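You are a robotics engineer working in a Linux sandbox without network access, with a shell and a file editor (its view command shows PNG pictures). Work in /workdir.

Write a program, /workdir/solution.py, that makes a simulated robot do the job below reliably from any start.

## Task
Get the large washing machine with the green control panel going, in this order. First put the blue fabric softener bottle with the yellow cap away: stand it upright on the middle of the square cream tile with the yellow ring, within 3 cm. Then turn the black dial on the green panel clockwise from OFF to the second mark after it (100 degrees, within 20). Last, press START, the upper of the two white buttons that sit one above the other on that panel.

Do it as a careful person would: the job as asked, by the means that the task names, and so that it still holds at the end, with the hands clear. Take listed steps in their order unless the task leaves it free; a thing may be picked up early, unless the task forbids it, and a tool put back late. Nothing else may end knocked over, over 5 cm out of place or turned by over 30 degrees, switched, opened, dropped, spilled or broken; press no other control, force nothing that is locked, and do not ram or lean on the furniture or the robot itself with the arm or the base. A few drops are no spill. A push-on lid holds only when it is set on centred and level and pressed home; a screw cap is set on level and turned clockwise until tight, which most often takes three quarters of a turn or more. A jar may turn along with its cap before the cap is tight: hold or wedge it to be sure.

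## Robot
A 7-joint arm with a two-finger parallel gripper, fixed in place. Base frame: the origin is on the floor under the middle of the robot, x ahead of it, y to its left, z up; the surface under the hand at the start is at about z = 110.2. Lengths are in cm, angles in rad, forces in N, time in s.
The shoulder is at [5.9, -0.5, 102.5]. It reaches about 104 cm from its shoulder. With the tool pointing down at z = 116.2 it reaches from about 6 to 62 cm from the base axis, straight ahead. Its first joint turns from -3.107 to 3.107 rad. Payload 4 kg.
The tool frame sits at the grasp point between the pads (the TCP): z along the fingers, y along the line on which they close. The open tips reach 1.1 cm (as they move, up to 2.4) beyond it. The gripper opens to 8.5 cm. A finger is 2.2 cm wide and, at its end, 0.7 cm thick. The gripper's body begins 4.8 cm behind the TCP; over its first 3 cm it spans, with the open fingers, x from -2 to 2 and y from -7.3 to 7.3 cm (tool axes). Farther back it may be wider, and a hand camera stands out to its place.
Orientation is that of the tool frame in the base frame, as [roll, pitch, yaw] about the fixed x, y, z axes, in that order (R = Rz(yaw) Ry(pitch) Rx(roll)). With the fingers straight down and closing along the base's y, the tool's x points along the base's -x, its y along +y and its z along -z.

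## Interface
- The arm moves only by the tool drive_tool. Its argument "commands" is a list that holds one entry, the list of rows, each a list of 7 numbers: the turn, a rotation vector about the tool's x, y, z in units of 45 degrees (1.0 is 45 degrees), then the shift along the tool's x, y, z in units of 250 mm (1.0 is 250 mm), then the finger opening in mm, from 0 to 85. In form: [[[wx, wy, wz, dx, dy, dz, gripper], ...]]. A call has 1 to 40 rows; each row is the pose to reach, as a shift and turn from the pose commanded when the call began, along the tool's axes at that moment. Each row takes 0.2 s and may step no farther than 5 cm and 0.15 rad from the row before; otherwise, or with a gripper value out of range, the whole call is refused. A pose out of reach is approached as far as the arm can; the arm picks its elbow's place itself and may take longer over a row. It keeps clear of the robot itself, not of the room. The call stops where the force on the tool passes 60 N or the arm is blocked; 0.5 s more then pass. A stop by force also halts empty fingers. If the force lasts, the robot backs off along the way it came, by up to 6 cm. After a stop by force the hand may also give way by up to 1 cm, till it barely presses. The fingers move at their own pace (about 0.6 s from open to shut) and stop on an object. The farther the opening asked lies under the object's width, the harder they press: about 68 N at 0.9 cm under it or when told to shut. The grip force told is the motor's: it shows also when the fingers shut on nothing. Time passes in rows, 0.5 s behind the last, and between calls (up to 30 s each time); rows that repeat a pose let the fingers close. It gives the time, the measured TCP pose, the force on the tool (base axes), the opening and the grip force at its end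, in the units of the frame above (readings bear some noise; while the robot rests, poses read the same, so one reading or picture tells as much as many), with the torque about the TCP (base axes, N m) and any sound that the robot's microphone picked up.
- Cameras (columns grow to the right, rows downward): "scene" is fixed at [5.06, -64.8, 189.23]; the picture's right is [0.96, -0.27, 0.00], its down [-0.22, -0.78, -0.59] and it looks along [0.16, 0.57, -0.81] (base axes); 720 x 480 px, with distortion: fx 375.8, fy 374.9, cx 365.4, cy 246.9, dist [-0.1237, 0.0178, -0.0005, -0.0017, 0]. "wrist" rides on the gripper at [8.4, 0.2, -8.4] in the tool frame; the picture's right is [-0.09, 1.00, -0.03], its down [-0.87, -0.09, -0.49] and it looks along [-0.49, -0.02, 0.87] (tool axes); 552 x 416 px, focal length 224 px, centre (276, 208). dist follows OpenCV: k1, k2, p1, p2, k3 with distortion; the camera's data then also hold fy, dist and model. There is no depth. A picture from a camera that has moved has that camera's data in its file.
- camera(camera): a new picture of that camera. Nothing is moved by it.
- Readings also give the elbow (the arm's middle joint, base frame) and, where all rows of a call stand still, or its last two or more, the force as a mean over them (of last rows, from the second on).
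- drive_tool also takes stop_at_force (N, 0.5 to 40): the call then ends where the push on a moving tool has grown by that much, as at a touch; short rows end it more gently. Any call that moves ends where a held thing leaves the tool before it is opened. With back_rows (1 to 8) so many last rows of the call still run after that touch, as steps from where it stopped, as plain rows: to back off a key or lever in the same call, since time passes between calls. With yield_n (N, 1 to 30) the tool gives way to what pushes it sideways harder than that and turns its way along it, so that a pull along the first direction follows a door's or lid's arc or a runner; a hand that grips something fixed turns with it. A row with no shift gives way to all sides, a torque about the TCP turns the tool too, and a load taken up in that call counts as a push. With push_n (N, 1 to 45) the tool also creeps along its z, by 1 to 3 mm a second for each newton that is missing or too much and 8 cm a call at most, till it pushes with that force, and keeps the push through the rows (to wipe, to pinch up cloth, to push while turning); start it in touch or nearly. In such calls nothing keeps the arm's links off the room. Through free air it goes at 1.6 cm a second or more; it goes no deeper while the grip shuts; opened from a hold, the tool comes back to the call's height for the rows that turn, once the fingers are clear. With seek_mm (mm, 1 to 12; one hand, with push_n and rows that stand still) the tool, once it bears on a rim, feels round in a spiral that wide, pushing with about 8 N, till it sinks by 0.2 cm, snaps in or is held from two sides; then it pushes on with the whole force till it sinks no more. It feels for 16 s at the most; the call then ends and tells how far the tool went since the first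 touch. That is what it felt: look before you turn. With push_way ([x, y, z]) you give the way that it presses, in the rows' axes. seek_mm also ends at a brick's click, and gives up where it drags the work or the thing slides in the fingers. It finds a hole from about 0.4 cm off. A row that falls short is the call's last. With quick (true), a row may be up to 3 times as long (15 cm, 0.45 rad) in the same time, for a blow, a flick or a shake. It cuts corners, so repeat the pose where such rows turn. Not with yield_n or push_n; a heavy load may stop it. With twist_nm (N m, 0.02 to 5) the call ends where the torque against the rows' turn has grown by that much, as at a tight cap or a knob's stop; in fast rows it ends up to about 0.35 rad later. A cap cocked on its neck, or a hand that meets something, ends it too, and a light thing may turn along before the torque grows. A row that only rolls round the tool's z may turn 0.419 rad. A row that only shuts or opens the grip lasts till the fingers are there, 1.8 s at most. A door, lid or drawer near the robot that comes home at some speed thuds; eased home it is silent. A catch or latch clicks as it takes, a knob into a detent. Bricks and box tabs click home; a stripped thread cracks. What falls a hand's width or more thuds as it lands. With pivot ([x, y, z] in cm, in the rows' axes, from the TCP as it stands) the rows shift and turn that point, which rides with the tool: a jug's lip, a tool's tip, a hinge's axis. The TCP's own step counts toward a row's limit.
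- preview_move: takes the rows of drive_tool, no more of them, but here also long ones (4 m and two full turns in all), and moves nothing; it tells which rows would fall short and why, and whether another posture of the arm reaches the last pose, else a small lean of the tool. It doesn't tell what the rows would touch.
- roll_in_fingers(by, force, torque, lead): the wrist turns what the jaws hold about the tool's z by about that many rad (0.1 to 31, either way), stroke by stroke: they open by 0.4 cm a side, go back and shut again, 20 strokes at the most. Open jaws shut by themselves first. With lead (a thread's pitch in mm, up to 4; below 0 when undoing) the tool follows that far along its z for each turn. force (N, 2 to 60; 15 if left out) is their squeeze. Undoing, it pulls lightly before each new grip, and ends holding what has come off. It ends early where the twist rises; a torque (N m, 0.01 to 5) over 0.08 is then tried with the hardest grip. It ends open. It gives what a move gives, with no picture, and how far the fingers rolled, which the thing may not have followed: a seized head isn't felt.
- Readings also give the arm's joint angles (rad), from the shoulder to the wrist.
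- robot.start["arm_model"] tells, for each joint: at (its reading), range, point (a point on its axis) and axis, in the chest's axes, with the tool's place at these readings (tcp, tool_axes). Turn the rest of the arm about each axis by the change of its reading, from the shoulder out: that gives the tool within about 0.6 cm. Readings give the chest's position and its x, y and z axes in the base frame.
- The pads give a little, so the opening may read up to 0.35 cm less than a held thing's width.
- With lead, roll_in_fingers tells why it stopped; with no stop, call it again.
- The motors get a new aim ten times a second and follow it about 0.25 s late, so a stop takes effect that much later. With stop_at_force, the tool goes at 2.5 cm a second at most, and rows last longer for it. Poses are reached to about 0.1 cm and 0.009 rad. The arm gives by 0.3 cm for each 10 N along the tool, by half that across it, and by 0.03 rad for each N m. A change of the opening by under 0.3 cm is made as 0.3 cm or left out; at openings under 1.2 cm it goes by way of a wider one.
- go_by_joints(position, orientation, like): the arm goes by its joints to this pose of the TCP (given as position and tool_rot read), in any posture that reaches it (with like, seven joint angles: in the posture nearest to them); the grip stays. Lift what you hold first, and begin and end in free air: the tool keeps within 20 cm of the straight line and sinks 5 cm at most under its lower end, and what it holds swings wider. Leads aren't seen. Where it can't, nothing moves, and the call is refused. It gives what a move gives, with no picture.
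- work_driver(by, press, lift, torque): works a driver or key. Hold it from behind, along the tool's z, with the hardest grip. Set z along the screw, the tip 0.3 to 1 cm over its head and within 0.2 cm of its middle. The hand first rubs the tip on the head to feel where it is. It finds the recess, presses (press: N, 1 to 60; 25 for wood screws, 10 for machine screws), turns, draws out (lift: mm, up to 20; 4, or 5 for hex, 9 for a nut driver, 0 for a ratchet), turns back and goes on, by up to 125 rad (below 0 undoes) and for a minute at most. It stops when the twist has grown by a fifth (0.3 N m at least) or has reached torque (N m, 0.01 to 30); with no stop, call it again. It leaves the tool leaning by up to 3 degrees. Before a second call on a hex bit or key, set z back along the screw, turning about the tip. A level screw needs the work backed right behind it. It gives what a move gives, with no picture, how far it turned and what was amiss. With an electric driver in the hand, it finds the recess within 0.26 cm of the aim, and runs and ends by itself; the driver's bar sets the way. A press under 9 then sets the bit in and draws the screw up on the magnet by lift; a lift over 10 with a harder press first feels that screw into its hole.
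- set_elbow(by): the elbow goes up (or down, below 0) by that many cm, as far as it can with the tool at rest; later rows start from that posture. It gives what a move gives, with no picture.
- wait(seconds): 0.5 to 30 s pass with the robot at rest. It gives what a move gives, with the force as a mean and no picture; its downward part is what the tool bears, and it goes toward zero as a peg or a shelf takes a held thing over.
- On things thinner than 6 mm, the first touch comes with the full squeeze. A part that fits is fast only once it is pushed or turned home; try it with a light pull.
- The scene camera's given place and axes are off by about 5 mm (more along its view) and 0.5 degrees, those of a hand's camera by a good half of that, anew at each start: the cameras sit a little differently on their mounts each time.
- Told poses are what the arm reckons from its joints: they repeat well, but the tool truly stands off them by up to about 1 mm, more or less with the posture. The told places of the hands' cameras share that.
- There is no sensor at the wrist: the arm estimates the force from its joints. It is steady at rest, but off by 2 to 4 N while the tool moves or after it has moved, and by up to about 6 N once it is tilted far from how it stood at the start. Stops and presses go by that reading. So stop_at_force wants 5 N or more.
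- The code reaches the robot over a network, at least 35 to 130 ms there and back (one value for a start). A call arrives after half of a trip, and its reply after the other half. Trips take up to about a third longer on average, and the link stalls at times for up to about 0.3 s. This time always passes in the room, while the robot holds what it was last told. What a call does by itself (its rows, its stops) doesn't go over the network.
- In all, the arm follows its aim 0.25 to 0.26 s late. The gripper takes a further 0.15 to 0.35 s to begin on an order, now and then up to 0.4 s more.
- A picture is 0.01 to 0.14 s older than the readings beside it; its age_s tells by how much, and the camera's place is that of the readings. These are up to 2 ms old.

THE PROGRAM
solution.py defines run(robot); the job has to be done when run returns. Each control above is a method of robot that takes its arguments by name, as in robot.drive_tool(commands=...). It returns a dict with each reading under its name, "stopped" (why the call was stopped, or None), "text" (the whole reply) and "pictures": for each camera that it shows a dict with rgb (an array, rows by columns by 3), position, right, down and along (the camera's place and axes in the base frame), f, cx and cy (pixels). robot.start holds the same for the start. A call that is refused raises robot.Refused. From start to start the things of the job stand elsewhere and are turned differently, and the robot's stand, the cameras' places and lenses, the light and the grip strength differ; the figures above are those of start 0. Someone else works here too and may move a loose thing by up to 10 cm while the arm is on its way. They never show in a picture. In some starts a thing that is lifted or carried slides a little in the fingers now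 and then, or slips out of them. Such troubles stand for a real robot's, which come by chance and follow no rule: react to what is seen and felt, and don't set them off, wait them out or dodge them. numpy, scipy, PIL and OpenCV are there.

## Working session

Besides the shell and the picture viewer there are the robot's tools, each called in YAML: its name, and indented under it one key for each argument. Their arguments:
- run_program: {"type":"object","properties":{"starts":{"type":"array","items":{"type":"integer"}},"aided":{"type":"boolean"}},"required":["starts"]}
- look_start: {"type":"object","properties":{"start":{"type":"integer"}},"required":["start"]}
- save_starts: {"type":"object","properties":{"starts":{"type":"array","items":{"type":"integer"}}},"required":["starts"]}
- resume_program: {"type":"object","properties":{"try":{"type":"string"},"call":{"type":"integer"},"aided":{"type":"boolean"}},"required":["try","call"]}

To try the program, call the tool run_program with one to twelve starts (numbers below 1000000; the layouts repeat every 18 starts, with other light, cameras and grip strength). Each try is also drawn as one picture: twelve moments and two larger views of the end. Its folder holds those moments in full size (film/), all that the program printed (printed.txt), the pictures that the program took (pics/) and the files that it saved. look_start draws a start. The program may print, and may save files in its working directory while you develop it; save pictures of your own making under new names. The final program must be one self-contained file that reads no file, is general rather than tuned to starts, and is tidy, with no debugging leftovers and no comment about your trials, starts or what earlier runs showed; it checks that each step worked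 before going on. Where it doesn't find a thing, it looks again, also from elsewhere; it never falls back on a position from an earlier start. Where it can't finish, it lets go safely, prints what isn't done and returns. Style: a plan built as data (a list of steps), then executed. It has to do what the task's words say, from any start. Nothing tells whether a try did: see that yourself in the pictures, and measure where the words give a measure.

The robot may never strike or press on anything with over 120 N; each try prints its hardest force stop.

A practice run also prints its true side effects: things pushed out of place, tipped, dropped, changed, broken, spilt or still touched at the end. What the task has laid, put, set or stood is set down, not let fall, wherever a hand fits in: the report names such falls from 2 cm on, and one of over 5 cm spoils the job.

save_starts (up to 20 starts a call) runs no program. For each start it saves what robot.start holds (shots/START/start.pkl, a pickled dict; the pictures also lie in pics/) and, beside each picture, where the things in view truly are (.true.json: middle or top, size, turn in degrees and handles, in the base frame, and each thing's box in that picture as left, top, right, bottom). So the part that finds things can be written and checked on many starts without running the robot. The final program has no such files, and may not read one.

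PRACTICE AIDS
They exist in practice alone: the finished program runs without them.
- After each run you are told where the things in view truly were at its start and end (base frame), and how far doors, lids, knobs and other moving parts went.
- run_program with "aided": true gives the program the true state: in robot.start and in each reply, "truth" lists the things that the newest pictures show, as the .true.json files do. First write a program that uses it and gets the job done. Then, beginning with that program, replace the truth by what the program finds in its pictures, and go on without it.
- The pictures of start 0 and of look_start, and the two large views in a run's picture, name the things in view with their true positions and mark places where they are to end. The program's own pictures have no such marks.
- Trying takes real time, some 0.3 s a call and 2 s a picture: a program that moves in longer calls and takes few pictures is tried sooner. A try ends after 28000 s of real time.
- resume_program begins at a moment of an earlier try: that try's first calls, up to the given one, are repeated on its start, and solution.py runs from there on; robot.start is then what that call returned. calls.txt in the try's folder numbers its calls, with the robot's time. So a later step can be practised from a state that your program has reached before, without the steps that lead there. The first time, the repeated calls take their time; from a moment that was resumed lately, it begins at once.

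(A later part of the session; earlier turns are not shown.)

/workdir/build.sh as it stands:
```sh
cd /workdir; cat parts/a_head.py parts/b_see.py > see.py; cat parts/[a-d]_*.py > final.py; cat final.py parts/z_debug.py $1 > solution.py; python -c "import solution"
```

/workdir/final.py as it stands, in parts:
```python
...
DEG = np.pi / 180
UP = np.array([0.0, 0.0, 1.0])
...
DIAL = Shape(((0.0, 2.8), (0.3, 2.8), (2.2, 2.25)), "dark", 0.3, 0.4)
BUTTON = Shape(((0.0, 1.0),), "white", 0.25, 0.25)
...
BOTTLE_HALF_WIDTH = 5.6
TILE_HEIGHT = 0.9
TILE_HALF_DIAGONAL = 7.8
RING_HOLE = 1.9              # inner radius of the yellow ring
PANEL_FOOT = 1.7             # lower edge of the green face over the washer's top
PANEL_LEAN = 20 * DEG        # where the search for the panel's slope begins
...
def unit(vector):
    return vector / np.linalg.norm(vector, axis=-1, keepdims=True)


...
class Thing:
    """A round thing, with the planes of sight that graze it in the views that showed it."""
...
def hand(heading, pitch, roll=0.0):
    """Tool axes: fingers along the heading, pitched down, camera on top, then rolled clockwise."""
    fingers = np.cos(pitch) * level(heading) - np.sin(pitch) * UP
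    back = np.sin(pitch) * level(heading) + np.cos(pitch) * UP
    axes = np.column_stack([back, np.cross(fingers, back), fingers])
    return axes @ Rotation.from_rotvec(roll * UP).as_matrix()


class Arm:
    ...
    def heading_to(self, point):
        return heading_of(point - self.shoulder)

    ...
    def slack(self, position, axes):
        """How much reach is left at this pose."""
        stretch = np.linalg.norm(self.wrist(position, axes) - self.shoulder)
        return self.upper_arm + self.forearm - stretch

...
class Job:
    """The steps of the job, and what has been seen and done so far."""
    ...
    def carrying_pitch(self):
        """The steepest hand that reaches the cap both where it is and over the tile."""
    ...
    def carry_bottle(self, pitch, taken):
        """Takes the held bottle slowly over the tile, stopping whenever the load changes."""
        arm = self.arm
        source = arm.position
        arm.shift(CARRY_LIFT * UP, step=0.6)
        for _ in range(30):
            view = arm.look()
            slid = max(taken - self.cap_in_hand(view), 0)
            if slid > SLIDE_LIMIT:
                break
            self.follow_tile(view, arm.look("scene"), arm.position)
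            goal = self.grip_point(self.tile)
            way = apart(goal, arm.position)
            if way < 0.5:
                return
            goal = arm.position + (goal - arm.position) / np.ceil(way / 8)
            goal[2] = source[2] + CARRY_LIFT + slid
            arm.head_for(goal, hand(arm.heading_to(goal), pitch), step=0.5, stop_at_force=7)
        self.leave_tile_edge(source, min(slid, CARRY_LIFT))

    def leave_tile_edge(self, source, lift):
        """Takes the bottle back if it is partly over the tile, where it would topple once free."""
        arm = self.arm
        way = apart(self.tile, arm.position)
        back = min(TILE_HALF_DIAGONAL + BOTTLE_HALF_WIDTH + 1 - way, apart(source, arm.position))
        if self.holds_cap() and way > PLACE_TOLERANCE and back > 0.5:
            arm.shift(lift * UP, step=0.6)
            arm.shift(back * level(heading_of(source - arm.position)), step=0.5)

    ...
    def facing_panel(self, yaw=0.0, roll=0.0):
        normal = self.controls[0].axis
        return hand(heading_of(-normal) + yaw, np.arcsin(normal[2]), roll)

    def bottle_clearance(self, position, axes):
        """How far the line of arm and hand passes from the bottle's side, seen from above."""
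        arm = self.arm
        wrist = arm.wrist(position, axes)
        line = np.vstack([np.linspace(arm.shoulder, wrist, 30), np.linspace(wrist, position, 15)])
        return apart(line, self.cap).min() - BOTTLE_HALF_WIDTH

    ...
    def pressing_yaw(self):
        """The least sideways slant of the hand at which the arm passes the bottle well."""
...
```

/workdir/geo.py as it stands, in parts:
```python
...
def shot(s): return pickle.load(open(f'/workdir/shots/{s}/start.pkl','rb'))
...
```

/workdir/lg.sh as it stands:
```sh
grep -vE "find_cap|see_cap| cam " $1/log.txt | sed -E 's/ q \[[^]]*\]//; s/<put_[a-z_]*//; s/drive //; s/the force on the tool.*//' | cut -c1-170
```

run_program:
  starts: [230,231,233,234,238,240]
  aided: true

```text
start 230: the program ran to its end; ended at 84 s after 63 calls; force stops 0; side effects: none; picture: runs/029_start230/film.png
truly, at the start (base frame, cm): fabric softener middle [76.9, -4.4, 123.0], turned -90.0 degrees; glazed wall tile middle [71.9, -26.9, 110.3], turned -159.0 degrees; large washer cycle dial middle [93.9, 23.1, 118.8], turned to 0.0 degrees (shut 0.0, open 250.0); large washer start button middle [96.2, -9.8, 119.5], slid to -0.0 (shut 0.0, open 0.3); large washer lid middle [63.4, -3.9, 109.3], turned to -0.0 degrees (shut 0.0, open 100.0); enamel dish middle [69.0, 14.9, 111.6], turned 132.0 degrees
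truly, at the end (base frame, cm): fabric softener middle [72.0, -27.1, 123.9], turned -114.0 degrees; glazed wall tile middle [71.9, -26.8, 110.3], turned -159.0 degrees; large washer start button middle [96.2, -9.8, 119.5], slid to -0.0 (shut 0.0, open 0.3); lid middle [72.0, -27.1, 135.6], turned -114.0 degrees; large washer lid middle [63.4, -3.9, 109.3], turned to -0.0 degrees (shut 0.0, open 100.0); hanging rag middle [98.1, -9.1, 155.7], its own corners [[102.3, -9.3, 141.1], [93.6, -7.0, 140.4], [92.5, -8.5, 141.5], [101.9, -9.9, 140.5]], 8% lying open; large washer extra rinse button middle [94.1, -9.9, 113.8], slid to -0.0 (shut 0.0, open 0.3)
truly, parts that move: large washer cycle dial turns from 0 (shut) to 250 (open) degrees: 0 at the start, 0 to 0 on the way, 0 at the end; large washer start button slides from 0 (shut) to 3 (open) mm: -0 at the start, -0 to -0 on the way, -0 at the end; large washer lid turns from 0 (shut) to 100 (open) degrees: -0 at the start, -0 to -0 on the way, -0 at the end; large washer extra rinse button slides from 0 (shut) to 3 (open) mm: -0 at the start, -0 to -0 on the way, -0 at the end; large washer temperature button slides from 0 (shut) to 3 (open) mm: -0 at the start, -0 to -0 on the way, -0 at the end
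loosened at 3.4
Done: the bottle is on the tile, the dial is set and the machine is running.

start 231: the program ran to its end; ended at 91 s after 79 calls; force stops 0; side effects: softener tipped; wall tile was pushed out of place; softener was dropped, not set down; picture: runs/029_start231/film.png
truly, at the start (base frame, cm): fabric softener middle [79.3, -24.3, 122.6], turned -79.0 degrees; glazed wall tile middle [57.3, -33.2, 109.9], turned 157.0 degrees; large washer cycle dial middle [94.5, 13.6, 118.5], turned to 0.0 degrees (shut 0.0, open 250.0); large washer lid middle [61.3, -10.1, 109.0], turned to -0.0 degrees (shut 0.0, open 100.0); enamel dish middle [66.2, 4.1, 111.3], turned -143.0 degrees
truly, at the end (base frame, cm): fabric softener middle [72.3, -30.7, 112.8], turned -100.0 degrees; glazed wall tile middle [45.4, -34.3, 109.9], turned -152.0 degrees; large washer cycle dial middle [94.5, 13.6, 118.5], turned to 0.0 degrees (shut 0.0, open 250.0); large washer start button middle [93.4, -19.4, 119.1], slid to -0.0 (shut 0.0, open 0.3)
truly, parts that move: large washer cycle dial turns from 0 (shut) to 250 (open) degrees: 0 at the start, 0 to 0 on the way, 0 at the end; large washer lid turns from 0 (shut) to 100 (open) degrees: -0 at the start, -0 to -0 on the way, -0 at the end; clothespin jaw turns from 0 (shut) to 14 (open) degrees: -0 at the start, -0 to -0 on the way, -0 at the end; clothespin jaw turns from 0 (shut) to 14 (open) degrees: -0 at the start, -0 to -0 on the way, -0 at the end; large washer start button slides from 0 (shut) to 3 (open) mm: -0 at the start, -0 to -0 on the way, -0 at the end; large washer temperature button slides from 0 (shut) to 3 (open) mm: -0 at the start, -0 to -0 on the way, -0 at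 the end; large washer extra rinse button slides from 0 (shut) to 3 (open) mm: -0 at the start, -0 to -0 on the way, -0 at the end
loosened at 7.6
stand the bottle on the tile: no upright bottle in sight
stand the bottle on the tile: no upright bottle in sight
Not done: stand the bottle on the tile

start 233: the program ran to its end; ended at 78 s after 62 calls; force stops 0; side effects: none; picture: runs/029_start233/film.png
truly, at the start (base frame, cm): fabric softener middle [47.9, -42.1, 123.6], turned -121.0 degrees; glazed wall tile middle [18.9, -52.1, 110.9], turned 135.0 degrees; large washer cycle dial middle [86.2, -45.6, 119.4], turned to 0.0 degrees (shut 0.0, open 250.0); large washer start button middle [65.1, -71.1, 120.1], slid to -0.0 (shut 0.0, open 0.3); enamel dish middle [52.2, -17.9, 112.2], turned 169.0 degrees; black cabinet right door middle [83.8, -2.4, 111.1], turned to 0.0 degrees (shut 0.0, open 80.0)
truly, at the end (base frame, cm): fabric softener middle [19.2, -52.2, 124.5], turned -148.0 degrees; glazed wall tile middle [18.9, -52.1, 110.9], turned 135.0 degrees; large washer cycle dial middle [86.2, -45.6, 119.4], turned to 0.0 degrees (shut 0.0, open 250.0); large washer start button middle [65.1, -71.1, 120.1], slid to -0.0 (shut 0.0, open 0.3); lid middle [19.2, -52.2, 136.2], turned -147.0 degrees; large washer lid middle [45.4, -44.2, 110.0], turned to -0.0 degrees (shut 0.0, open 100.0)
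truly, parts that move: large washer cycle dial turns from 0 (shut) to 250 (open) degrees: 0 at the start, 0 to 0 on the way, 0 at the end; large washer start button slides from 0 (shut) to 3 (open) mm: -0 at the start, -0 to -0 on the way, -0 at the end; black cabinet right door turns from 0 (shut) to 80 (open) degrees: 0 at the start, 0 to 0 on the way, 0 at the end; large washer lid turns from 0 (shut) to 100 (open) degrees: -0 at the start, -0 to -0 on the way, -0 at the end; large washer temperature button slides from 0 (shut) to 3 (open) mm: -0 at the start, -0 to -0 on the way, -0 at the end; large washer extra rinse button slides from 0 (shut) to 3 (open) mm: -0 at the start, -0 to -0 on the way, -0 at the end
loosened at 7.8
Done: the bottle is on the tile, the dial is set and the machine is running.

start 234: the program ran to its end; ended at 120 s after 93 calls; force stops 0; side effects: none; picture: runs/029_start234/film.png
truly, at the start (base frame, cm): fabric softener middle [70.7, -16.8, 123.4], turned -110.0 degrees; glazed wall tile middle [46.8, -33.9, 110.7], turned 155.0 degrees; large washer cycle dial middle [96.3, 10.4, 119.2], turned to 0.0 degrees (shut 0.0, open 250.0); large washer start button middle [94.2, -22.5, 119.9], slid to -0.0 (shut 0.0, open 0.3); enamel dish middle [46.9, 4.0, 112.0], turned 167.0 degrees; large washer lid middle [62.5, -12.4, 109.8], turned to -0.0 degrees (shut 0.0, open 100.0); lid middle [70.7, -16.8, 135.1], turned -110.0 degrees
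truly, at the end (base frame, cm): fabric softener middle [46.7, -33.5, 124.3], turned -129.0 degrees; glazed wall tile middle [46.8, -34.0, 110.7], turned 155.0 degrees; large washer cycle dial middle [96.3, 10.4, 119.2], turned to 0.0 degrees (shut 0.0, open 250.0); large washer start button middle [94.2, -22.5, 119.9], slid to -0.0 (shut 0.0, open 0.3); lid middle [46.7, -33.5, 136.0], turned -127.0 degrees; large washer lid middle [62.5, -12.4, 109.8], turned to -0.0 degrees (shut 0.0, open 100.0); enamel dish middle [46.9, 4.0, 112.0], turned 167.0 degrees
truly, parts that move: large washer cycle dial turns from 0 (shut) to 250 (open) degrees: 0 at the start, 0 to 0 on the way, 0 at the end; large washer start button slides from 0 (shut) to 3 (open) mm: -0 at the start, -0 to -0 on the way, -0 at the end; large washer lid turns from 0 (shut) to 100 (open) degrees: -0 at the start, -0 to -0 on the way, -0 at the end; clothespin jaw turns from 0 (shut) to 14 (open) degrees: -0 at the start, -0 to -0 on the way, -0 at the end; clothespin jaw turns from 0 (shut) to 14 (open) degrees: -0 at the start, -0 to -0 on the way, -0 at the end; large washer extra rinse button slides from 0 (shut) to 3 (open) mm: -0 at the start, -0 to -0 on the way, -0 at the end; large washer temperature button slides from 0 (shut) to 3 (open) mm: -0 at the start, -0 to -0 on the way, -0 at the end; clothespin jaw turns from 0 (shut) to 14 (open) degrees: -0 at the start, -0 to -0 on the way, -0 at the end
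loosened at 8.1
Done: the bottle is on the tile, the dial is set and the machine is running.

start 238: the program ran to its end; ended at 195 s after 162 calls; force stops 0; side effects: wall tile broken; picture: runs/029_start238/film.png
truly, at the start (base frame, cm): fabric softener middle [57.5, 53.6, 124.2], turned -35.0 degrees; glazed wall tile middle [56.9, 14.3, 111.5], turned -121.0 degrees; large washer cycle dial middle [53.9, 78.0, 120.0], turned to 0.0 degrees (shut 0.0, open 250.0); large washer start button middle [76.8, 54.1, 120.7], slid to -0.0 (shut 0.0, open 0.3)
truly, at the end (base frame, cm): fabric softener middle [56.8, 10.5, 124.2], turned -47.0 degrees; large washer cycle dial middle [53.9, 78.0, 120.0], turned to 0.0 degrees (shut 0.0, open 250.0); large washer start button middle [76.8, 54.1, 120.7], slid to -0.0 (shut 0.0, open 0.3); enamel dish middle [34.2, 49.8, 112.8], turned -121.0 degrees; large washer lid middle [47.8, 37.7, 110.6], turned to -0.0 degrees (shut 0.0, open 100.0); lid middle [56.8, 10.5, 135.9], turned -40.0 degrees
truly, parts that move: large washer cycle dial turns from 0 (shut) to 250 (open) degrees: 0 at the start, 0 to 0 on the way, 0 at the end; large washer start button slides from 0 (shut) to 3 (open) mm: -0 at the start, -0 to -0 on the way, -0 at the end; large washer lid turns from 0 (shut) to 100 (open) degrees: -0 at the start, -0 to -0 on the way, -0 at the end; clothespin jaw turns from 0 (shut) to 14 (open) degrees: -0 at the start, -0 to -0 on the way, -0 at the end; clothespin jaw turns from 0 (shut) to 14 (open) degrees: -0 at the start, -0 to -0 on the way, -0 at the end; large washer temperature button slides from 0 (shut) to 3 (open) mm: -0 at the start, -0 to -0 on the way, -0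 at the end; large washer extra rinse button slides from 0 (shut) to 3 (open) mm: -0 at the start, -0 to -0 on the way, -0 at the end; clothespin jaw turns from 0 (shut) to 14 (open) degrees: -0 at the start, -0 to -0 on the way, -0 at the end
loosened at 8.0
stand the bottle on the tile: no tile in sight
stand the bottle on the tile: no tile in sight
Not done: stand the bottle on the tile

start 240: the program ran to its end; ended at 75 s after 62 calls; force stops 0; side effects: none; picture: runs/029_start240/film.png
truly, at the start (base frame, cm): fabric softener middle [55.5, -10.6, 122.6], turned -103.0 degrees; glazed wall tile middle [65.1, -30.8, 109.9], turned 167.0 degrees; large washer cycle dial middle [95.3, 9.4, 118.5], turned to 0.0 degrees (shut 0.0, open 250.0); large washer start button middle [93.5, -23.6, 119.1], slid to -0.0 (shut 0.0, open 0.3); large washer lid middle [61.6, -13.7, 109.0], turned to -0.0 degrees (shut 0.0, open 100.0); lid middle [55.5, -10.6, 134.3], turned -103.0 degrees; enamel dish middle [65.0, 8.3, 111.3], turned 177.0 degrees
truly, at the end (base frame, cm): fabric softener middle [65.0, -30.6, 123.5], turned -123.0 degrees; glazed wall tile middle [65.1, -30.8, 109.9], turned 167.0 degrees; large washer cycle dial middle [95.3, 9.4, 118.5], turned to 0.0 degrees (shut 0.0, open 250.0); large washer start button middle [93.5, -23.6, 119.1], slid to -0.0 (shut 0.0, open 0.3); lid middle [65.0, -30.6, 135.2], turned -123.0 degrees; large washer lid middle [61.6, -13.7, 109.0], turned to -0.0 degrees (shut 0.0, open 100.0); hanging rag middle [95.4, -23.1, 155.4], its own corners [[99.6, -23.8, 140.7], [91.2, -20.5, 140.1], [90.0, -21.8, 141.1], [99.1, -24.3, 140.1]], 8% lying open; clothespin jaw middle [88.0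, -21.1, 168.8], turned to -0.0 degrees (shut 0.0, open 14.0); plastic clothespin middle [88.3, -20.3, 168.7], turned -76.0 degrees; clothespin jaw middle [89.5, -21.6, 168.7], turned to -0.0 degrees (shut 0.0, open 14.0); large washer extra rinse button middle [91.4, -23.4, 113.5], slid to -0.0 (shut 0.0, open 0.3)
truly, parts that move: large washer cycle dial turns from 0 (shut) to 250 (open) degrees: 0 at the start, 0 to 0 on the way, 0 at the end; large washer start button slides from 0 (shut) to 3 (open) mm: -0 at the start, -0 to -0 on the way, -0 at the end; large washer lid turns from 0 (shut) to 100 (open) degrees: -0 at the start, -0 to -0 on the way, -0 at the end; large washer extra rinse button slides from 0 (shut) to 3 (open) mm: -0 at the start, -0 to -0 on the way, -0 at the end; large washer temperature button slides from 0 (shut) to 3 (open) mm: -0 at the start, -0 to -0 on the way, -0 at the end; clothespin jaw turns from 0 (shut) to 14 (open) degrees: -0 at the start, -0 to -0 on the way, -0 at the end; clothespin jaw turns from 0 (shut) to 14 (open) degrees: -0 at the start, -0 to -0 on the way, -0 at the end; clothespin jaw turns from 0 (shut) to 14 (open) degrees: -0 at the start, -0 to -0 on the way, -0 at the end
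loosened at 6.0
Done: the bottle is on the tile, the dial is set and the machine is running.
```

```bash
cd /workdir && for s in 231 238 234; do echo == $s; sed -E 's/ q \[[^]]*\]//; s/<put_[a-z_]*//; s/drive //; s/the force on the tool.*//' runs/029_start$s/log.txt | grep -v "find_cap\|see_cap" | awk '/grip<head/{if(!p){p=1}} p{print; n++} n>26{exit}' | cut -c1-140; done
```

```text
== 231
29 grip<head<carry_bottle t 36.7 [64.24, -30.23, 135.75] F [1.9, -3.8, 0.7] w 5.47 0.1 thud  
30 grip<head<carry_bottle t 38.1 [64.31, -30.15, 135.67] F [0.1, -1.2, -0.2] w 0.0 44.1   
31 cam wrist look<carry_bottle<put
     cap_in_hand -> -inf
32 cam wrist look<put
     cap_in_hand -> -inf
33 grip<let_go<put t 39.9 [64.31, -30.16, 135.68] F [0.0, -1.3, -0.2] w 8.52 0.1   
34 shift<let_go<put t 42.1 [56.28, -26.05, 143.08] F [3.9, -3.2, -0.9] w 8.52 0.2   
35 cam wrist look<review_bottle<put
36 cam scene look<locate_bottle<review_bottle<put
37 head_for<head<move<look_out<locate_bottl t 43.8 [49.7, -22.51, 152.84] F [2.1, -3.8, -0.2] w 8.52 0.2   
38 cam wrist look<look_out<locate_bottle<review_bottle<put
39 head_for<head<move<look_out<locate_bottl t 45.2 [44.82, -30.01, 152.93] F [2.2, -2.3, -1.4] w 8.52 0.1   
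40 cam wrist look<look_out<locate_bottle<review_bottle<put
41 head_for<head<move<look_out<locate_bottl t 47.1 [52.92, -14.39, 152.81] F [2.2, -3.9, 0.8] w 8.52 0.0   
42 cam wrist look<look_out<locate_bottle<review_bottle<put
43 head_for<head<move<look_out<locate_bottl t 48.8 [54.97, 0.13, 152.51] F [1.8, -1.5, 0.5] w 8.52 0.0   
44 cam wrist look<look_out<locate_bottle<review_bottle<put
45 head_for<head<move<look_out<locate_bottl t 51.2 [48.42, -24.53, 152.48] F [2.7, -0.7, 0.8] w 8.52 0.0   
46 cam wrist look<look_out<locate_bottle<review_bottle<put
47 head_for<head<move<look_out<locate_bottl t 53.6 [30.47, -42.3, 152.24] F [0.6, -0.3, -1.5] w 8.52 0.1   
48 cam wrist look<look_out<locate_bottle<review_bottle<put
49 head_for<head<move<look_out<locate_bottl t 56.0 [48.44, -24.38, 152.52] F [3.0, -1.1, 0.3] w 8.52 0.1   
50 cam wrist look<look_out<locate_bottle<review_bottle<put
51 head_for<head<move<look_out<locate_bottl t 59.0 [54.84, -0.04, 152.48] F [2.3, -1.7, -1.5] w 8.52 0.0   
52 cam wrist look<look_out<locate_bottle<review_bottle<put
53 head_for<head<move<look_out<locate_bottl t 61.3 [48.3, 24.52, 152.45] F [-0.1, -3.3, -1.3] w 8.52 0.1   
== 238
33 grip<head<carry_bottle t 47.6 [57.02, 22.55, 136.56] F [1.2, 0.8, -0.7] w 5.35 0.7   
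34 grip<head<carry_bottle t 50.0 [57.02, 22.53, 136.56] F [1.6, 0.3, -2.7] w 5.04 21.7   
35 cam wrist look<carry_bottle<put
     cap_in_hand -> -0.746
36 shift<leave_tile_edge<carry_bottle t 51.4 [57.04, 22.56, 138.24] F [0.3, 0.8, -10.5] w 4.92 18.5   
37 shift<leave_tile_edge<carry_bottle t 54.5 [57.09, 28.85, 138.32] F [2.1, 0.7, -9.8] w 4.92 17.7   
38 shift<set_down<put t 57.4 [57.05, 28.83, 136.93] F [0.2, 2.4, -5.1] w 4.92 18.5  stopped in row 12: 
39 cam wrist look<put
     cap_in_hand -> -1.352
40 grip<let_go<put t 59.1 [57.04, 28.84, 136.97] F [2.2, 1.1, 0.3] w 5.81 0.0   
41 grip<let_go<put t 60.2 [57.05, 28.84, 136.95] F [2.3, 1.2, 0.3] w 8.52 0.2   
42 shift<let_go<put t 62.4 [49.38, 24.37, 144.33] F [1.7, 1.0, 1.0] w 8.52 0.0   
43 cam wrist look<review_bottle<put
44 cam scene look<review_bottle<put
     find_ring -> ([ 57.22  10.49 111.43], 0.512)
     find_ring -> ([ 58.22   9.74 111.43], 0.288)
     carrying_pitch -> 0.489
45 head_for<head<move<grasp_bottle t 63.5 [51.15, 25.4, 141.79] F [1.3, 1.4, -0.9] w 8.52 0.1   
46 cam wrist look<grasp_bottle<put
47 head_for<head<move<grasp_bottle t 65.8 [58.81, 29.77, 134.28] F [1.1, 1.6, 0.8] w 8.52 0.1   
48 cam wrist look<grasp_bottle<put
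49 grip<grasp_bottle<put t 68.0 [58.82, 29.69, 134.32] F [0.1, 0.8, 0.4] w 4.92 21.5   
50 cam wrist look<put
     cap_in_hand -> 0.702
51 shift<carry_bottle<pu t 70.4 [58.87, 29.69, 136.9] F [1.0, 2.4, -10.7] w 4.92 20.8   
52 cam wrist look<carry_bottle<put
     cap_in_hand -> 0.729
== 234
30 grip<head<carry_bottle t 47.7 [53.6, -29.03, 136.37] F [2.1, 0.7, -1.1] w 5.49 0.3   
31 grip<head<carry_bottle t 50.4 [53.66, -28.97, 136.47] F [1.7, 0.4, -3.0] w 5.01 36.6   
32 cam wrist look<carry_bottle<put
     cap_in_hand -> -0.233
33 shift<leave_tile_edge<carry_bottle t 52.4 [53.65, -28.99, 137.74] F [0.9, -0.1, -11.5] w 5.01 36.0   
34 shift<leave_tile_edge<carry_bottle t 55.7 [58.82, -25.34, 137.73] F [1.2, -0.5, -12.2] w 4.96 36.6   
35 shift<set_down<put t 59.4 [58.75, -25.32, 135.63] F [0.7, -0.1, -6.9] w 4.96 36.0  stopped in row 15: 
36 cam wrist look<put
     cap_in_hand -> -0.204
37 grip<let_go<put t 62.0 [58.75, -25.34, 135.48] F [1.5, -0.5, -0.8] w 5.85 0.0   
38 grip<let_go<put t 63.2 [58.74, -25.34, 135.49] F [1.4, -0.5, -0.4] w 8.51 0.0   
39 shift<let_go<put t 65.4 [50.72, -21.43, 142.81] F [1.9, -0.8, -1.1] w 8.51 0.1   
40 cam wrist look<review_bottle<put
41 cam scene look<review_bottle<put
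     find_ring -> ([ 47.32 -33.94 111.06], 1.000)
     find_ring -> ([ 46.32 -33.69 111.06], 0.998)
     carrying_pitch -> 0.489
42 head_for<head<move<grasp_bottle t 66.6 [51.59, -21.89, 141.62] F [1.3, 0.5, -0.6] w 8.51 0.1   
43 cam wrist look<grasp_bottle<put
44 head_for<head<move<grasp_bottle t 69.0 [59.56, -25.69, 133.98] F [0.4, 0.9, -0.5] w 8.51 0.1   
45 cam wrist look<grasp_bottle<put
46 grip<grasp_bottle<put t 71.1 [59.51, -25.7, 134.03] F [-0.4, -1.7, 1.3] w 4.93 35.4   
47 cam wrist look<put
     cap_in_hand -> 0.858
48 shift<carry_bottle<pu t 73.5 [59.52, -25.64, 136.78] F [0.5, 0.5, 0.3] w 4.96 36.8   
49 cam wrist look<carry_bottle<put
     cap_in_hand -> -1.460
```

```bash
cd /workdir && python - <<'EOF'
p='parts/d_job.py'; s=open(p).read()
s=s.replace('''            goal = arm.position + (goal - arm.position) / np.ceil(way / 8)
''','''            leg = way if way < CLEAR_OF_TILE + 1 else min(way - CLEAR_OF_TILE, 8)
            goal = arm.position + (goal - arm.position) * leg / way
''')
s=s.replace('''min(TILE_HALF_DIAGONAL + BOTTLE_HALF_WIDTH + 1 - way, apart''','''min(CLEAR_OF_TILE - way, apart''')
open(p,'w').write(s)
p='parts/a_head.py'; s=open(p).read()
s=s.replace('''TILE_HALF_DIAGONAL = 7.8
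''','''CLEAR_OF_TILE = 14.4         # with their middles this far apart, bottle and tile cannot touch
''')
open(p,'w').write(s)
EOF
sh build.sh
cat > t_cross.py <<'EOF'
import numpy as np, geo
from final import *
np.set_printoptions(precision=1, suppress=True, linewidth=200)
# bottle, tile, dial, start
D={0:([70.7,-16.8],[46.8,-33.9],[96.3,10.4],[94.2,-22.5]),1:([76.7,5.7],[70.6,-18.5],[92.5,25.8],[96.7,-7.0]),2:([65.6,38.3],[72.8,26.2],[54.9,76.7],[78.1,53.3]),3:([59.1,-57.8],[20.2,-60.3],[80,-51.9],[57.1,-75.6]),4:([57.5,53.6],[56.9,14.3],[53.9,78],[76.8,54.1]),5:([65.8,.3],[71.3,-27.7],[93.2,20.2],[93.4,-12.8]),6:([55.5,-10.6],[65.1,-30.8],[95.3,9.4],[93.5,-23.6]),7:([33.9,-44.3],[12.4,-59.4],[76.4,-58.5],[52.1,-80.8]),8:([69.6,-8.6],[50.1,-30.9],[95.5,17.3],[96.2,-15.7]),9:([42.9,-62.1],[7.3,-53.8],[75.7,-55.1],[52,-78.1]),10:([82.6,4.4],[62.2,-27.2],[93.8,24.7],[97,-8.2]),11:([64.9,1],[69.4,-21.3],[94.6,23.1],[96.5,-9.8]),12:([59.2,52.6],[71.8,27.8],[54.9,78],[77.8,54.2]),13:([47.6,33.4],[52.9,15.7],[46,81.9],[71.8,61.3]),14:([76.9,-4.4],[71.9,-26.9],[93.9,23.1],[96.2,-9.8]),15:([79.3,-24.3],[57.3,-33.2],[94.5,13.6],[93.4,-19.4]),16:([85,-5.9],[48.4,-28.1],[95.5,17.4],[94.4,-15.6]),17:([47.9,-42.1],[18.9,-52.1],[86.2,-45.6],[65.1,-71.1])}
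fr={}; loc={}
for k,(b,t,d,s) in D.items():
    b,t,d,s=map(np.array,(b,t,d,s)); l=unit(d-s); f=np.array([l[1],-l[0]]); M=np.array([f,l]); fr[k]=(s,M); loc[k]=(M@(b-s),M@(t-s),M@(np.array([6,0])-s))
    print(k,'bottle',loc[k][0],'tile',loc[k][1],'shoulder',loc[k][2])
class R: start=geo.shot(0)
job=Job(R); res=[]
for i in D:
    s,M=fr[i]; n=np.sin(PANEL_LEAN)*UP-np.cos(PANEL_LEAN)*np.array([*M[0],0])
    job.controls=[Thing(DIAL,[*D[i][2],119.2],n),Thing(BUTTON,np.array([*s,119.9]),n),None]
    job.controls[0].centre-=1.1*n
    for j in D:
        job.tile=np.array([*(s+loc[j][1]@M),111]); job.cap=np.array([*(s+loc[j][0]@M),135])
        p=job.carrying_pitch(); sl=job.arm.slack(job.cap+1.3*UP,hand(job.arm.heading_to(job.cap),p))
        job.cap=job.tile+25*UP; y=job.pressing_yaw(); ax=job.facing_panel(y); st=job.controls[1].centre
        cl=min(job.bottle_clearance(st-a*ax[:,2],ax) for a in (2.35,9,14,16))
        bt=0.6*job.controls[0].centre+0.4*st+25*n
        res.append((i,j,p/DEG,sl,y/DEG,cl,job.bottle_clearance(bt,job.facing_panel())))
res=np.array(res); print(res[np.argsort(res[:,5])[:8]]); print(res[np.argsort(res[:,2])[:4]]); print(res[:,6].min(), res[res[:,0]==res[:,1]][:,[2,4,5]].T)
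EOF
python t_cross.py
```

```text
0 bottle [-23.8   4.2] tile [-46.6 -14.4] shoulder [-89.5  16.8]
1 bottle [-18.2  15.1] tile [-27.3  -8.1] shoulder [-89.1  18.5]
2 bottle [-19.4  -1.9] tile [-22.8 -15.5] shoulder [-88.7  12.9]
3 bottle [-10.9  14.2] tile [-37.2 -14.6] shoulder [-89.3  18.9]
4 bottle [-14.3  13. ] tile [-41.9 -15. ] shoulder [-88.5   9.9]
5 bottle [-27.5  13.3] tile [-22.2 -14.8] shoulder [-87.3  13.3]
6 bottle [-38.7  10.9] tile [-28.   -8.7] shoulder [-88.7  18.8]
7 bottle [-39.2  11.3] tile [-42.6 -14.8] shoulder [-90.7  20.7]
8 bottle [-26.4   7.7] tile [-46.4 -14.2] shoulder [-89.8  17.6]
9 bottle [-17.8   4.6] tile [-48.6 -15.2] shoulder [-88.1  21.4]
10 bottle [-13.1  13.9] tile [-36.5 -15.5] shoulder [-89.8  17. ]
11 bottle [-30.9  12.6] tile [-27.7  -9.9] shoulder [-89.8  15. ]
12 bottle [-14.5  11.7] tile [-22.6 -14.9] shoulder [-89.3  10.7]
13 bottle [-36.9   1.5] tile [-47.4 -13.7] shoulder [-89.   13.2]
14 bottle [-18.9   6.7] tile [-25.4 -15.4] shoulder [-89.3  16.1]
15 bottle [-13.9  -5.4] tile [-35.6 -15. ] shoulder [-88.   16.5]
16 bottle [-9.7  9.4] tile [-45.6 -14. ] shoulder [-88.9  12.6]
17 bottle [-31.7  11.4] tile [-47.7 -14.8] shoulder [-90.9  17.1]
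[[ 9.   8.  28.  13.3  0.   8.8 28.4]
 [ 9.   0.  28.  11.3  0.   9.  28.6]
 [ 7.   0.  28.   9.8  0.   9.  28.6]
 [ 9.  17.  28.  16.7  0.   9.6 29. ]
 [ 7.  17.  28.  15.3  0.   9.6 29. ]
 [ 3.  17.  28.  16.2  0.   9.6 29. ]
 [ 6.  17.  28.  16.6  0.   9.6 29. ]
 [15.  17.  28.  17.   0.   9.6 29. ]]
[[17.  16.  18.   5.7 -5.  12.3 28.3]
 [ 7.  16.  18.   5.5 -5.  12.3 28.2]
 [11.  16.  20.   5.7 -5.  12.3 28.2]
 [10.  16.  20.   5.6 -5.  12.3 28.3]]
22.264609354949677 [[ 28.   28.   28.   24.   28.   28.   28.   28.   28.   28.   26.   28.   28.   28.   28.   26.   22.   28. ]
 [ -5.  -25.  -10.  -10.   -5.  -15.  -25.   -5.   -5.    0.   -5.  -20.  -15.   -5.  -10.  -10.   -5.    0. ]
 [ 12.8  13.3  13.6  15.3  13.   14.4  14.1  12.9  12.6  10.2  13.1  13.2  14.6  12.3  14.   15.4  12.3   9.6]]
```

```bash
cd /workdir && python -m pyflakes final.py 2>&1 | head; awk 'length>100' final.py; grep -niE "trial|start [0-9]|debug|earlier|truth|open\(|pickle|runs/" final.py; python - <<'EOF'
import re
s=open('final.py').read()
for n in sorted(set(re.findall(r'^([A-Z_]+) =',s,re.M))|set(re.findall(r'def (\w+)',s))):
    if len(re.findall(r'\b'+n+r'\b',s))<2: print('unused',n)
EOF
sed -n '/def follow_tile/,/def review_bottle/p' final.py
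```

```text
python3.13: No module named pyflakes
    def follow_tile(self, view, scene, cap):
        """Notes a move of the tile. The scene view stands in while the wrist's is blocked."""
        centre, share = find_ring(view, self.tile, 14, cap)
        scene_centre, scene_share = find_ring(scene, self.tile, 14, cap)
        if min(share, scene_share) > 0.45 and apart(centre, scene_centre) < 7:
            self.scene_error = scene_centre - centre
        elif share <= 0.2 and self.scene_error is not None:
            centre, share = scene_centre - self.scene_error, scene_share
        if share > 0.2 and apart(centre, self.tile) > 1.5:
            self.tile = centre

    def see_cap(self, view, expected, reach, height_spread=0.8):
        cap = find_cap(view, expected, reach)
        if not cap:
            return None
        cap.spread = (3.0, 3.0, height_spread)
        fit(cap)
        return cap.centre

    def carrying_pitch(self):
        """The steepest hand that reaches the cap both where it is and over the tile."""
        arm = self.arm
        ends = [self.over_deck(point, CAP_HEIGHT + CARRY_LIFT) for point in (self.cap, self.tile)]
        for pitch in np.arange(28, 4, -2) * DEG:
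            if min(arm.slack(end, hand(arm.heading_to(end), pitch)) for end in ends) > 4:
                break
        return pitch

    def grip_point(self, cap):
        return cap - GRIP_SHORT * level(self.arm.heading_to(cap)) - GRIP_DROP * UP

    def grasp_bottle(self):
        """Shuts the fingers on the cap, following the bottle if it is moved meanwhile."""
        arm = self.arm
        for _ in range(5):
            heading, pitch = arm.heading_to(self.cap), self.carrying_pitch()
            axes = hand(heading, pitch)
            arm.move(self.cap - 9 * level(heading) + 6 * UP, axes)
            seen = self.see_cap(arm.look(), self.cap, 16)
            if seen is None:
                self.locate_bottle()
                continue
            moved, self.cap = apart(seen, self.cap), seen
            if moved > 1.5:
                continue
            arm.move(self.grip_point(self.cap), axes, step=1.5)
            seen = self.see_cap(arm.look(), self.cap, 3)
            if seen is not None and apart(seen, self.cap) < 1.5:
                arm.grip(0.0)
                if self.holds_cap():
                    return pitch
            self.let_go()
        raise Trouble("the bottle could not be grasped")

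    def holds_cap(self):
        return abs(self.arm.width - 2 * CAP.rims[0][1]) < 1.0

    def cap_in_hand(self, view):
        """How high the held cap's middle is over the TCP; minus infinity if it is gone."""
        arm = self.arm
        if self.holds_cap():
            for height in (GRIP_DROP, -GRIP_DROP):
                seen = self.see_cap(view, arm.position + height * UP, 3, height_spread=3.0)
                if seen is not None:
                    return seen[2] - arm.position[2]
        return -np.inf

    def carry_bottle(self, pitch, taken):
        """Takes the held bottle slowly over the tile, stopping whenever the load changes."""
        arm = self.arm
        source = arm.position
        arm.shift(CARRY_LIFT * UP, step=0.6)
        for _ in range(30):
            view = arm.look()
            slid = max(taken - self.cap_in_hand(view), 0)
            if slid > SLIDE_LIMIT:
                break
            self.follow_tile(view, arm.look("scene"), arm.position)
            goal = self.grip_point(self.tile)
            way = apart(goal, arm.position)
            if way < 0.5:
                return
            leg = way if way < CLEAR_OF_TILE + 1 else min(way - CLEAR_OF_TILE, 8)
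            goal = arm.position + (goal - arm.position) * leg / way
            goal[2] = source[2] + CARRY_LIFT + slid
            arm.head_for(goal, hand(arm.heading_to(goal), pitch), step=0.5, stop_at_force=7)
        self.leave_tile_edge(source, min(slid, CARRY_LIFT))

    def leave_tile_edge(self, source, lift):
        """Takes the bottle back if it is partly over the tile, where it would topple once free."""
        arm = self.arm
        way = apart(self.tile, arm.position)
        back = min(CLEAR_OF_TILE - way, apart(source, arm.position))
        if self.holds_cap() and way > PLACE_TOLERANCE and back > 0.5:
            arm.shift(lift * UP, step=0.6)
            arm.shift(back * level(heading_of(source - arm.position)), step=0.5)

    def set_down(self):
        """Lowers the held bottle until something bears it."""
        if self.holds_cap():
            self.arm.shift(-(CARRY_LIFT + 2) * UP, step=0.2, stop_at_force=9)

    def let_go(self):
        """Lets the bottle settle between loose fingers, then draws them back and up."""
        arm = self.arm
        if self.holds_cap():
            arm.grip(arm.width + 0.8)
        if arm.opening < OPEN:
            arm.grip(OPEN)
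        arm.shift((6 + GRIP_DROP) * UP - 9 * level(heading_of(arm.axes[:, 2])), step=1.5)

    def put_bottle_on_tile(self):
        """Grasps, carries and sets down until the bottle stands raised on the tile's middle."""
        arm = self.arm
        for _ in range(8):
            pitch = self.grasp_bottle()
            taken = self.cap_in_hand(arm.look())
            if np.isinf(taken):
                raise Trouble("the cap does not show between the fingers")
            self.cap_level = min(self.cap_level, arm.position[2] + taken)
            self.carry_bottle(pitch, taken)
            self.set_down()
            held = self.cap_in_hand(arm.look())
            raised = arm.position[2] + held - self.cap_level > TILE_HEIGHT / 2
            self.cap = self.over_deck(arm.position, CAP_HEIGHT + raised * TILE_HEIGHT)
            self.let_go()
            self.review_bottle()
            if taken - held < SLIDE_LIMIT and apart(self.cap, self.tile) < PLACE_TOLERANCE:
                if raised:
                    return
                self.locate_tile()
        raise Trouble("the bottle is not on the middle of the tile")

    def review_bottle(self):
```

```bash
cd /workdir && sed -i 's|"""Takes the held bottle slowly over the tile, stopping whenever the load changes."""|"""Takes the held bottle slowly over the tile, in legs that don'"'"'t end above its edge."""|' parts/d_job.py && sh build.sh && cp final.py solution.py && python -c "import solution" && awk 'length>100' solution.py; md5sum solution.py; head -c 1200 runs/028_start236/calls.txt
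```

```text
b36cadb9a6d29732ef89d11432023300  solution.py
1 1.2 s drive_tool
2 3.9 s drive_tool
3 8.9 s drive_tool
4 9.7 s drive_tool
5 9.8 s camera
6 12.3 s drive_tool
7 12.4 s camera
8 12.5 s camera
9 12.6 s camera
10 14.3 s drive_tool
11 14.4 s camera
12 14.6 s camera
13 17.2 s drive_tool
14 17.3 s camera
15 19.5 s drive_tool
16 19.6 s camera
17 21.5 s drive_tool
18 21.6 s camera
19 24.2 s drive_tool
20 24.2 s camera
21 25.8 s drive_tool
22 25.9 s camera
23 27.9 s drive_tool
24 29.1 s drive_tool
25 31.3 s drive_tool
26 31.3 s camera
27 31.4 s camera
28 32.4 s drive_tool
29 32.5 s camera
30 34.7 s drive_tool
31 34.8 s camera
32 36.9 s drive_tool
33 37.0 s camera
34 38.6 s drive_tool
35 38.7 s camera
36 38.8 s camera
37 43.2 s drive_tool
38 43.3 s camera
39 43.4 s camera
40 47.0 s drive_tool
41 47.1 s camera
42 47.2 s camera
43 50.5 s drive_tool
44 50.6 s camera
45 52.8 s drive_tool
46 54.3 s drive_tool
47 56.5 s drive_tool
48 56.6 s camera
49 56.7 s camera
50 58.3 s drive_tool
51 58.4 s camera
52 60.5 s drive_tool
53 63.4 s go_by_joints
54 64.2 s drive_tool
55 64.3 s camera
56 67.4 s drive_tool
57 67.5 s camera
58 69.9 s drive_tool
59 69.9 s camera
60 72.4 s drive_tool
61 72.5 s camera
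62 74.4 s drive_tool
63 74.5 s camera
64 78.1 s dri
```

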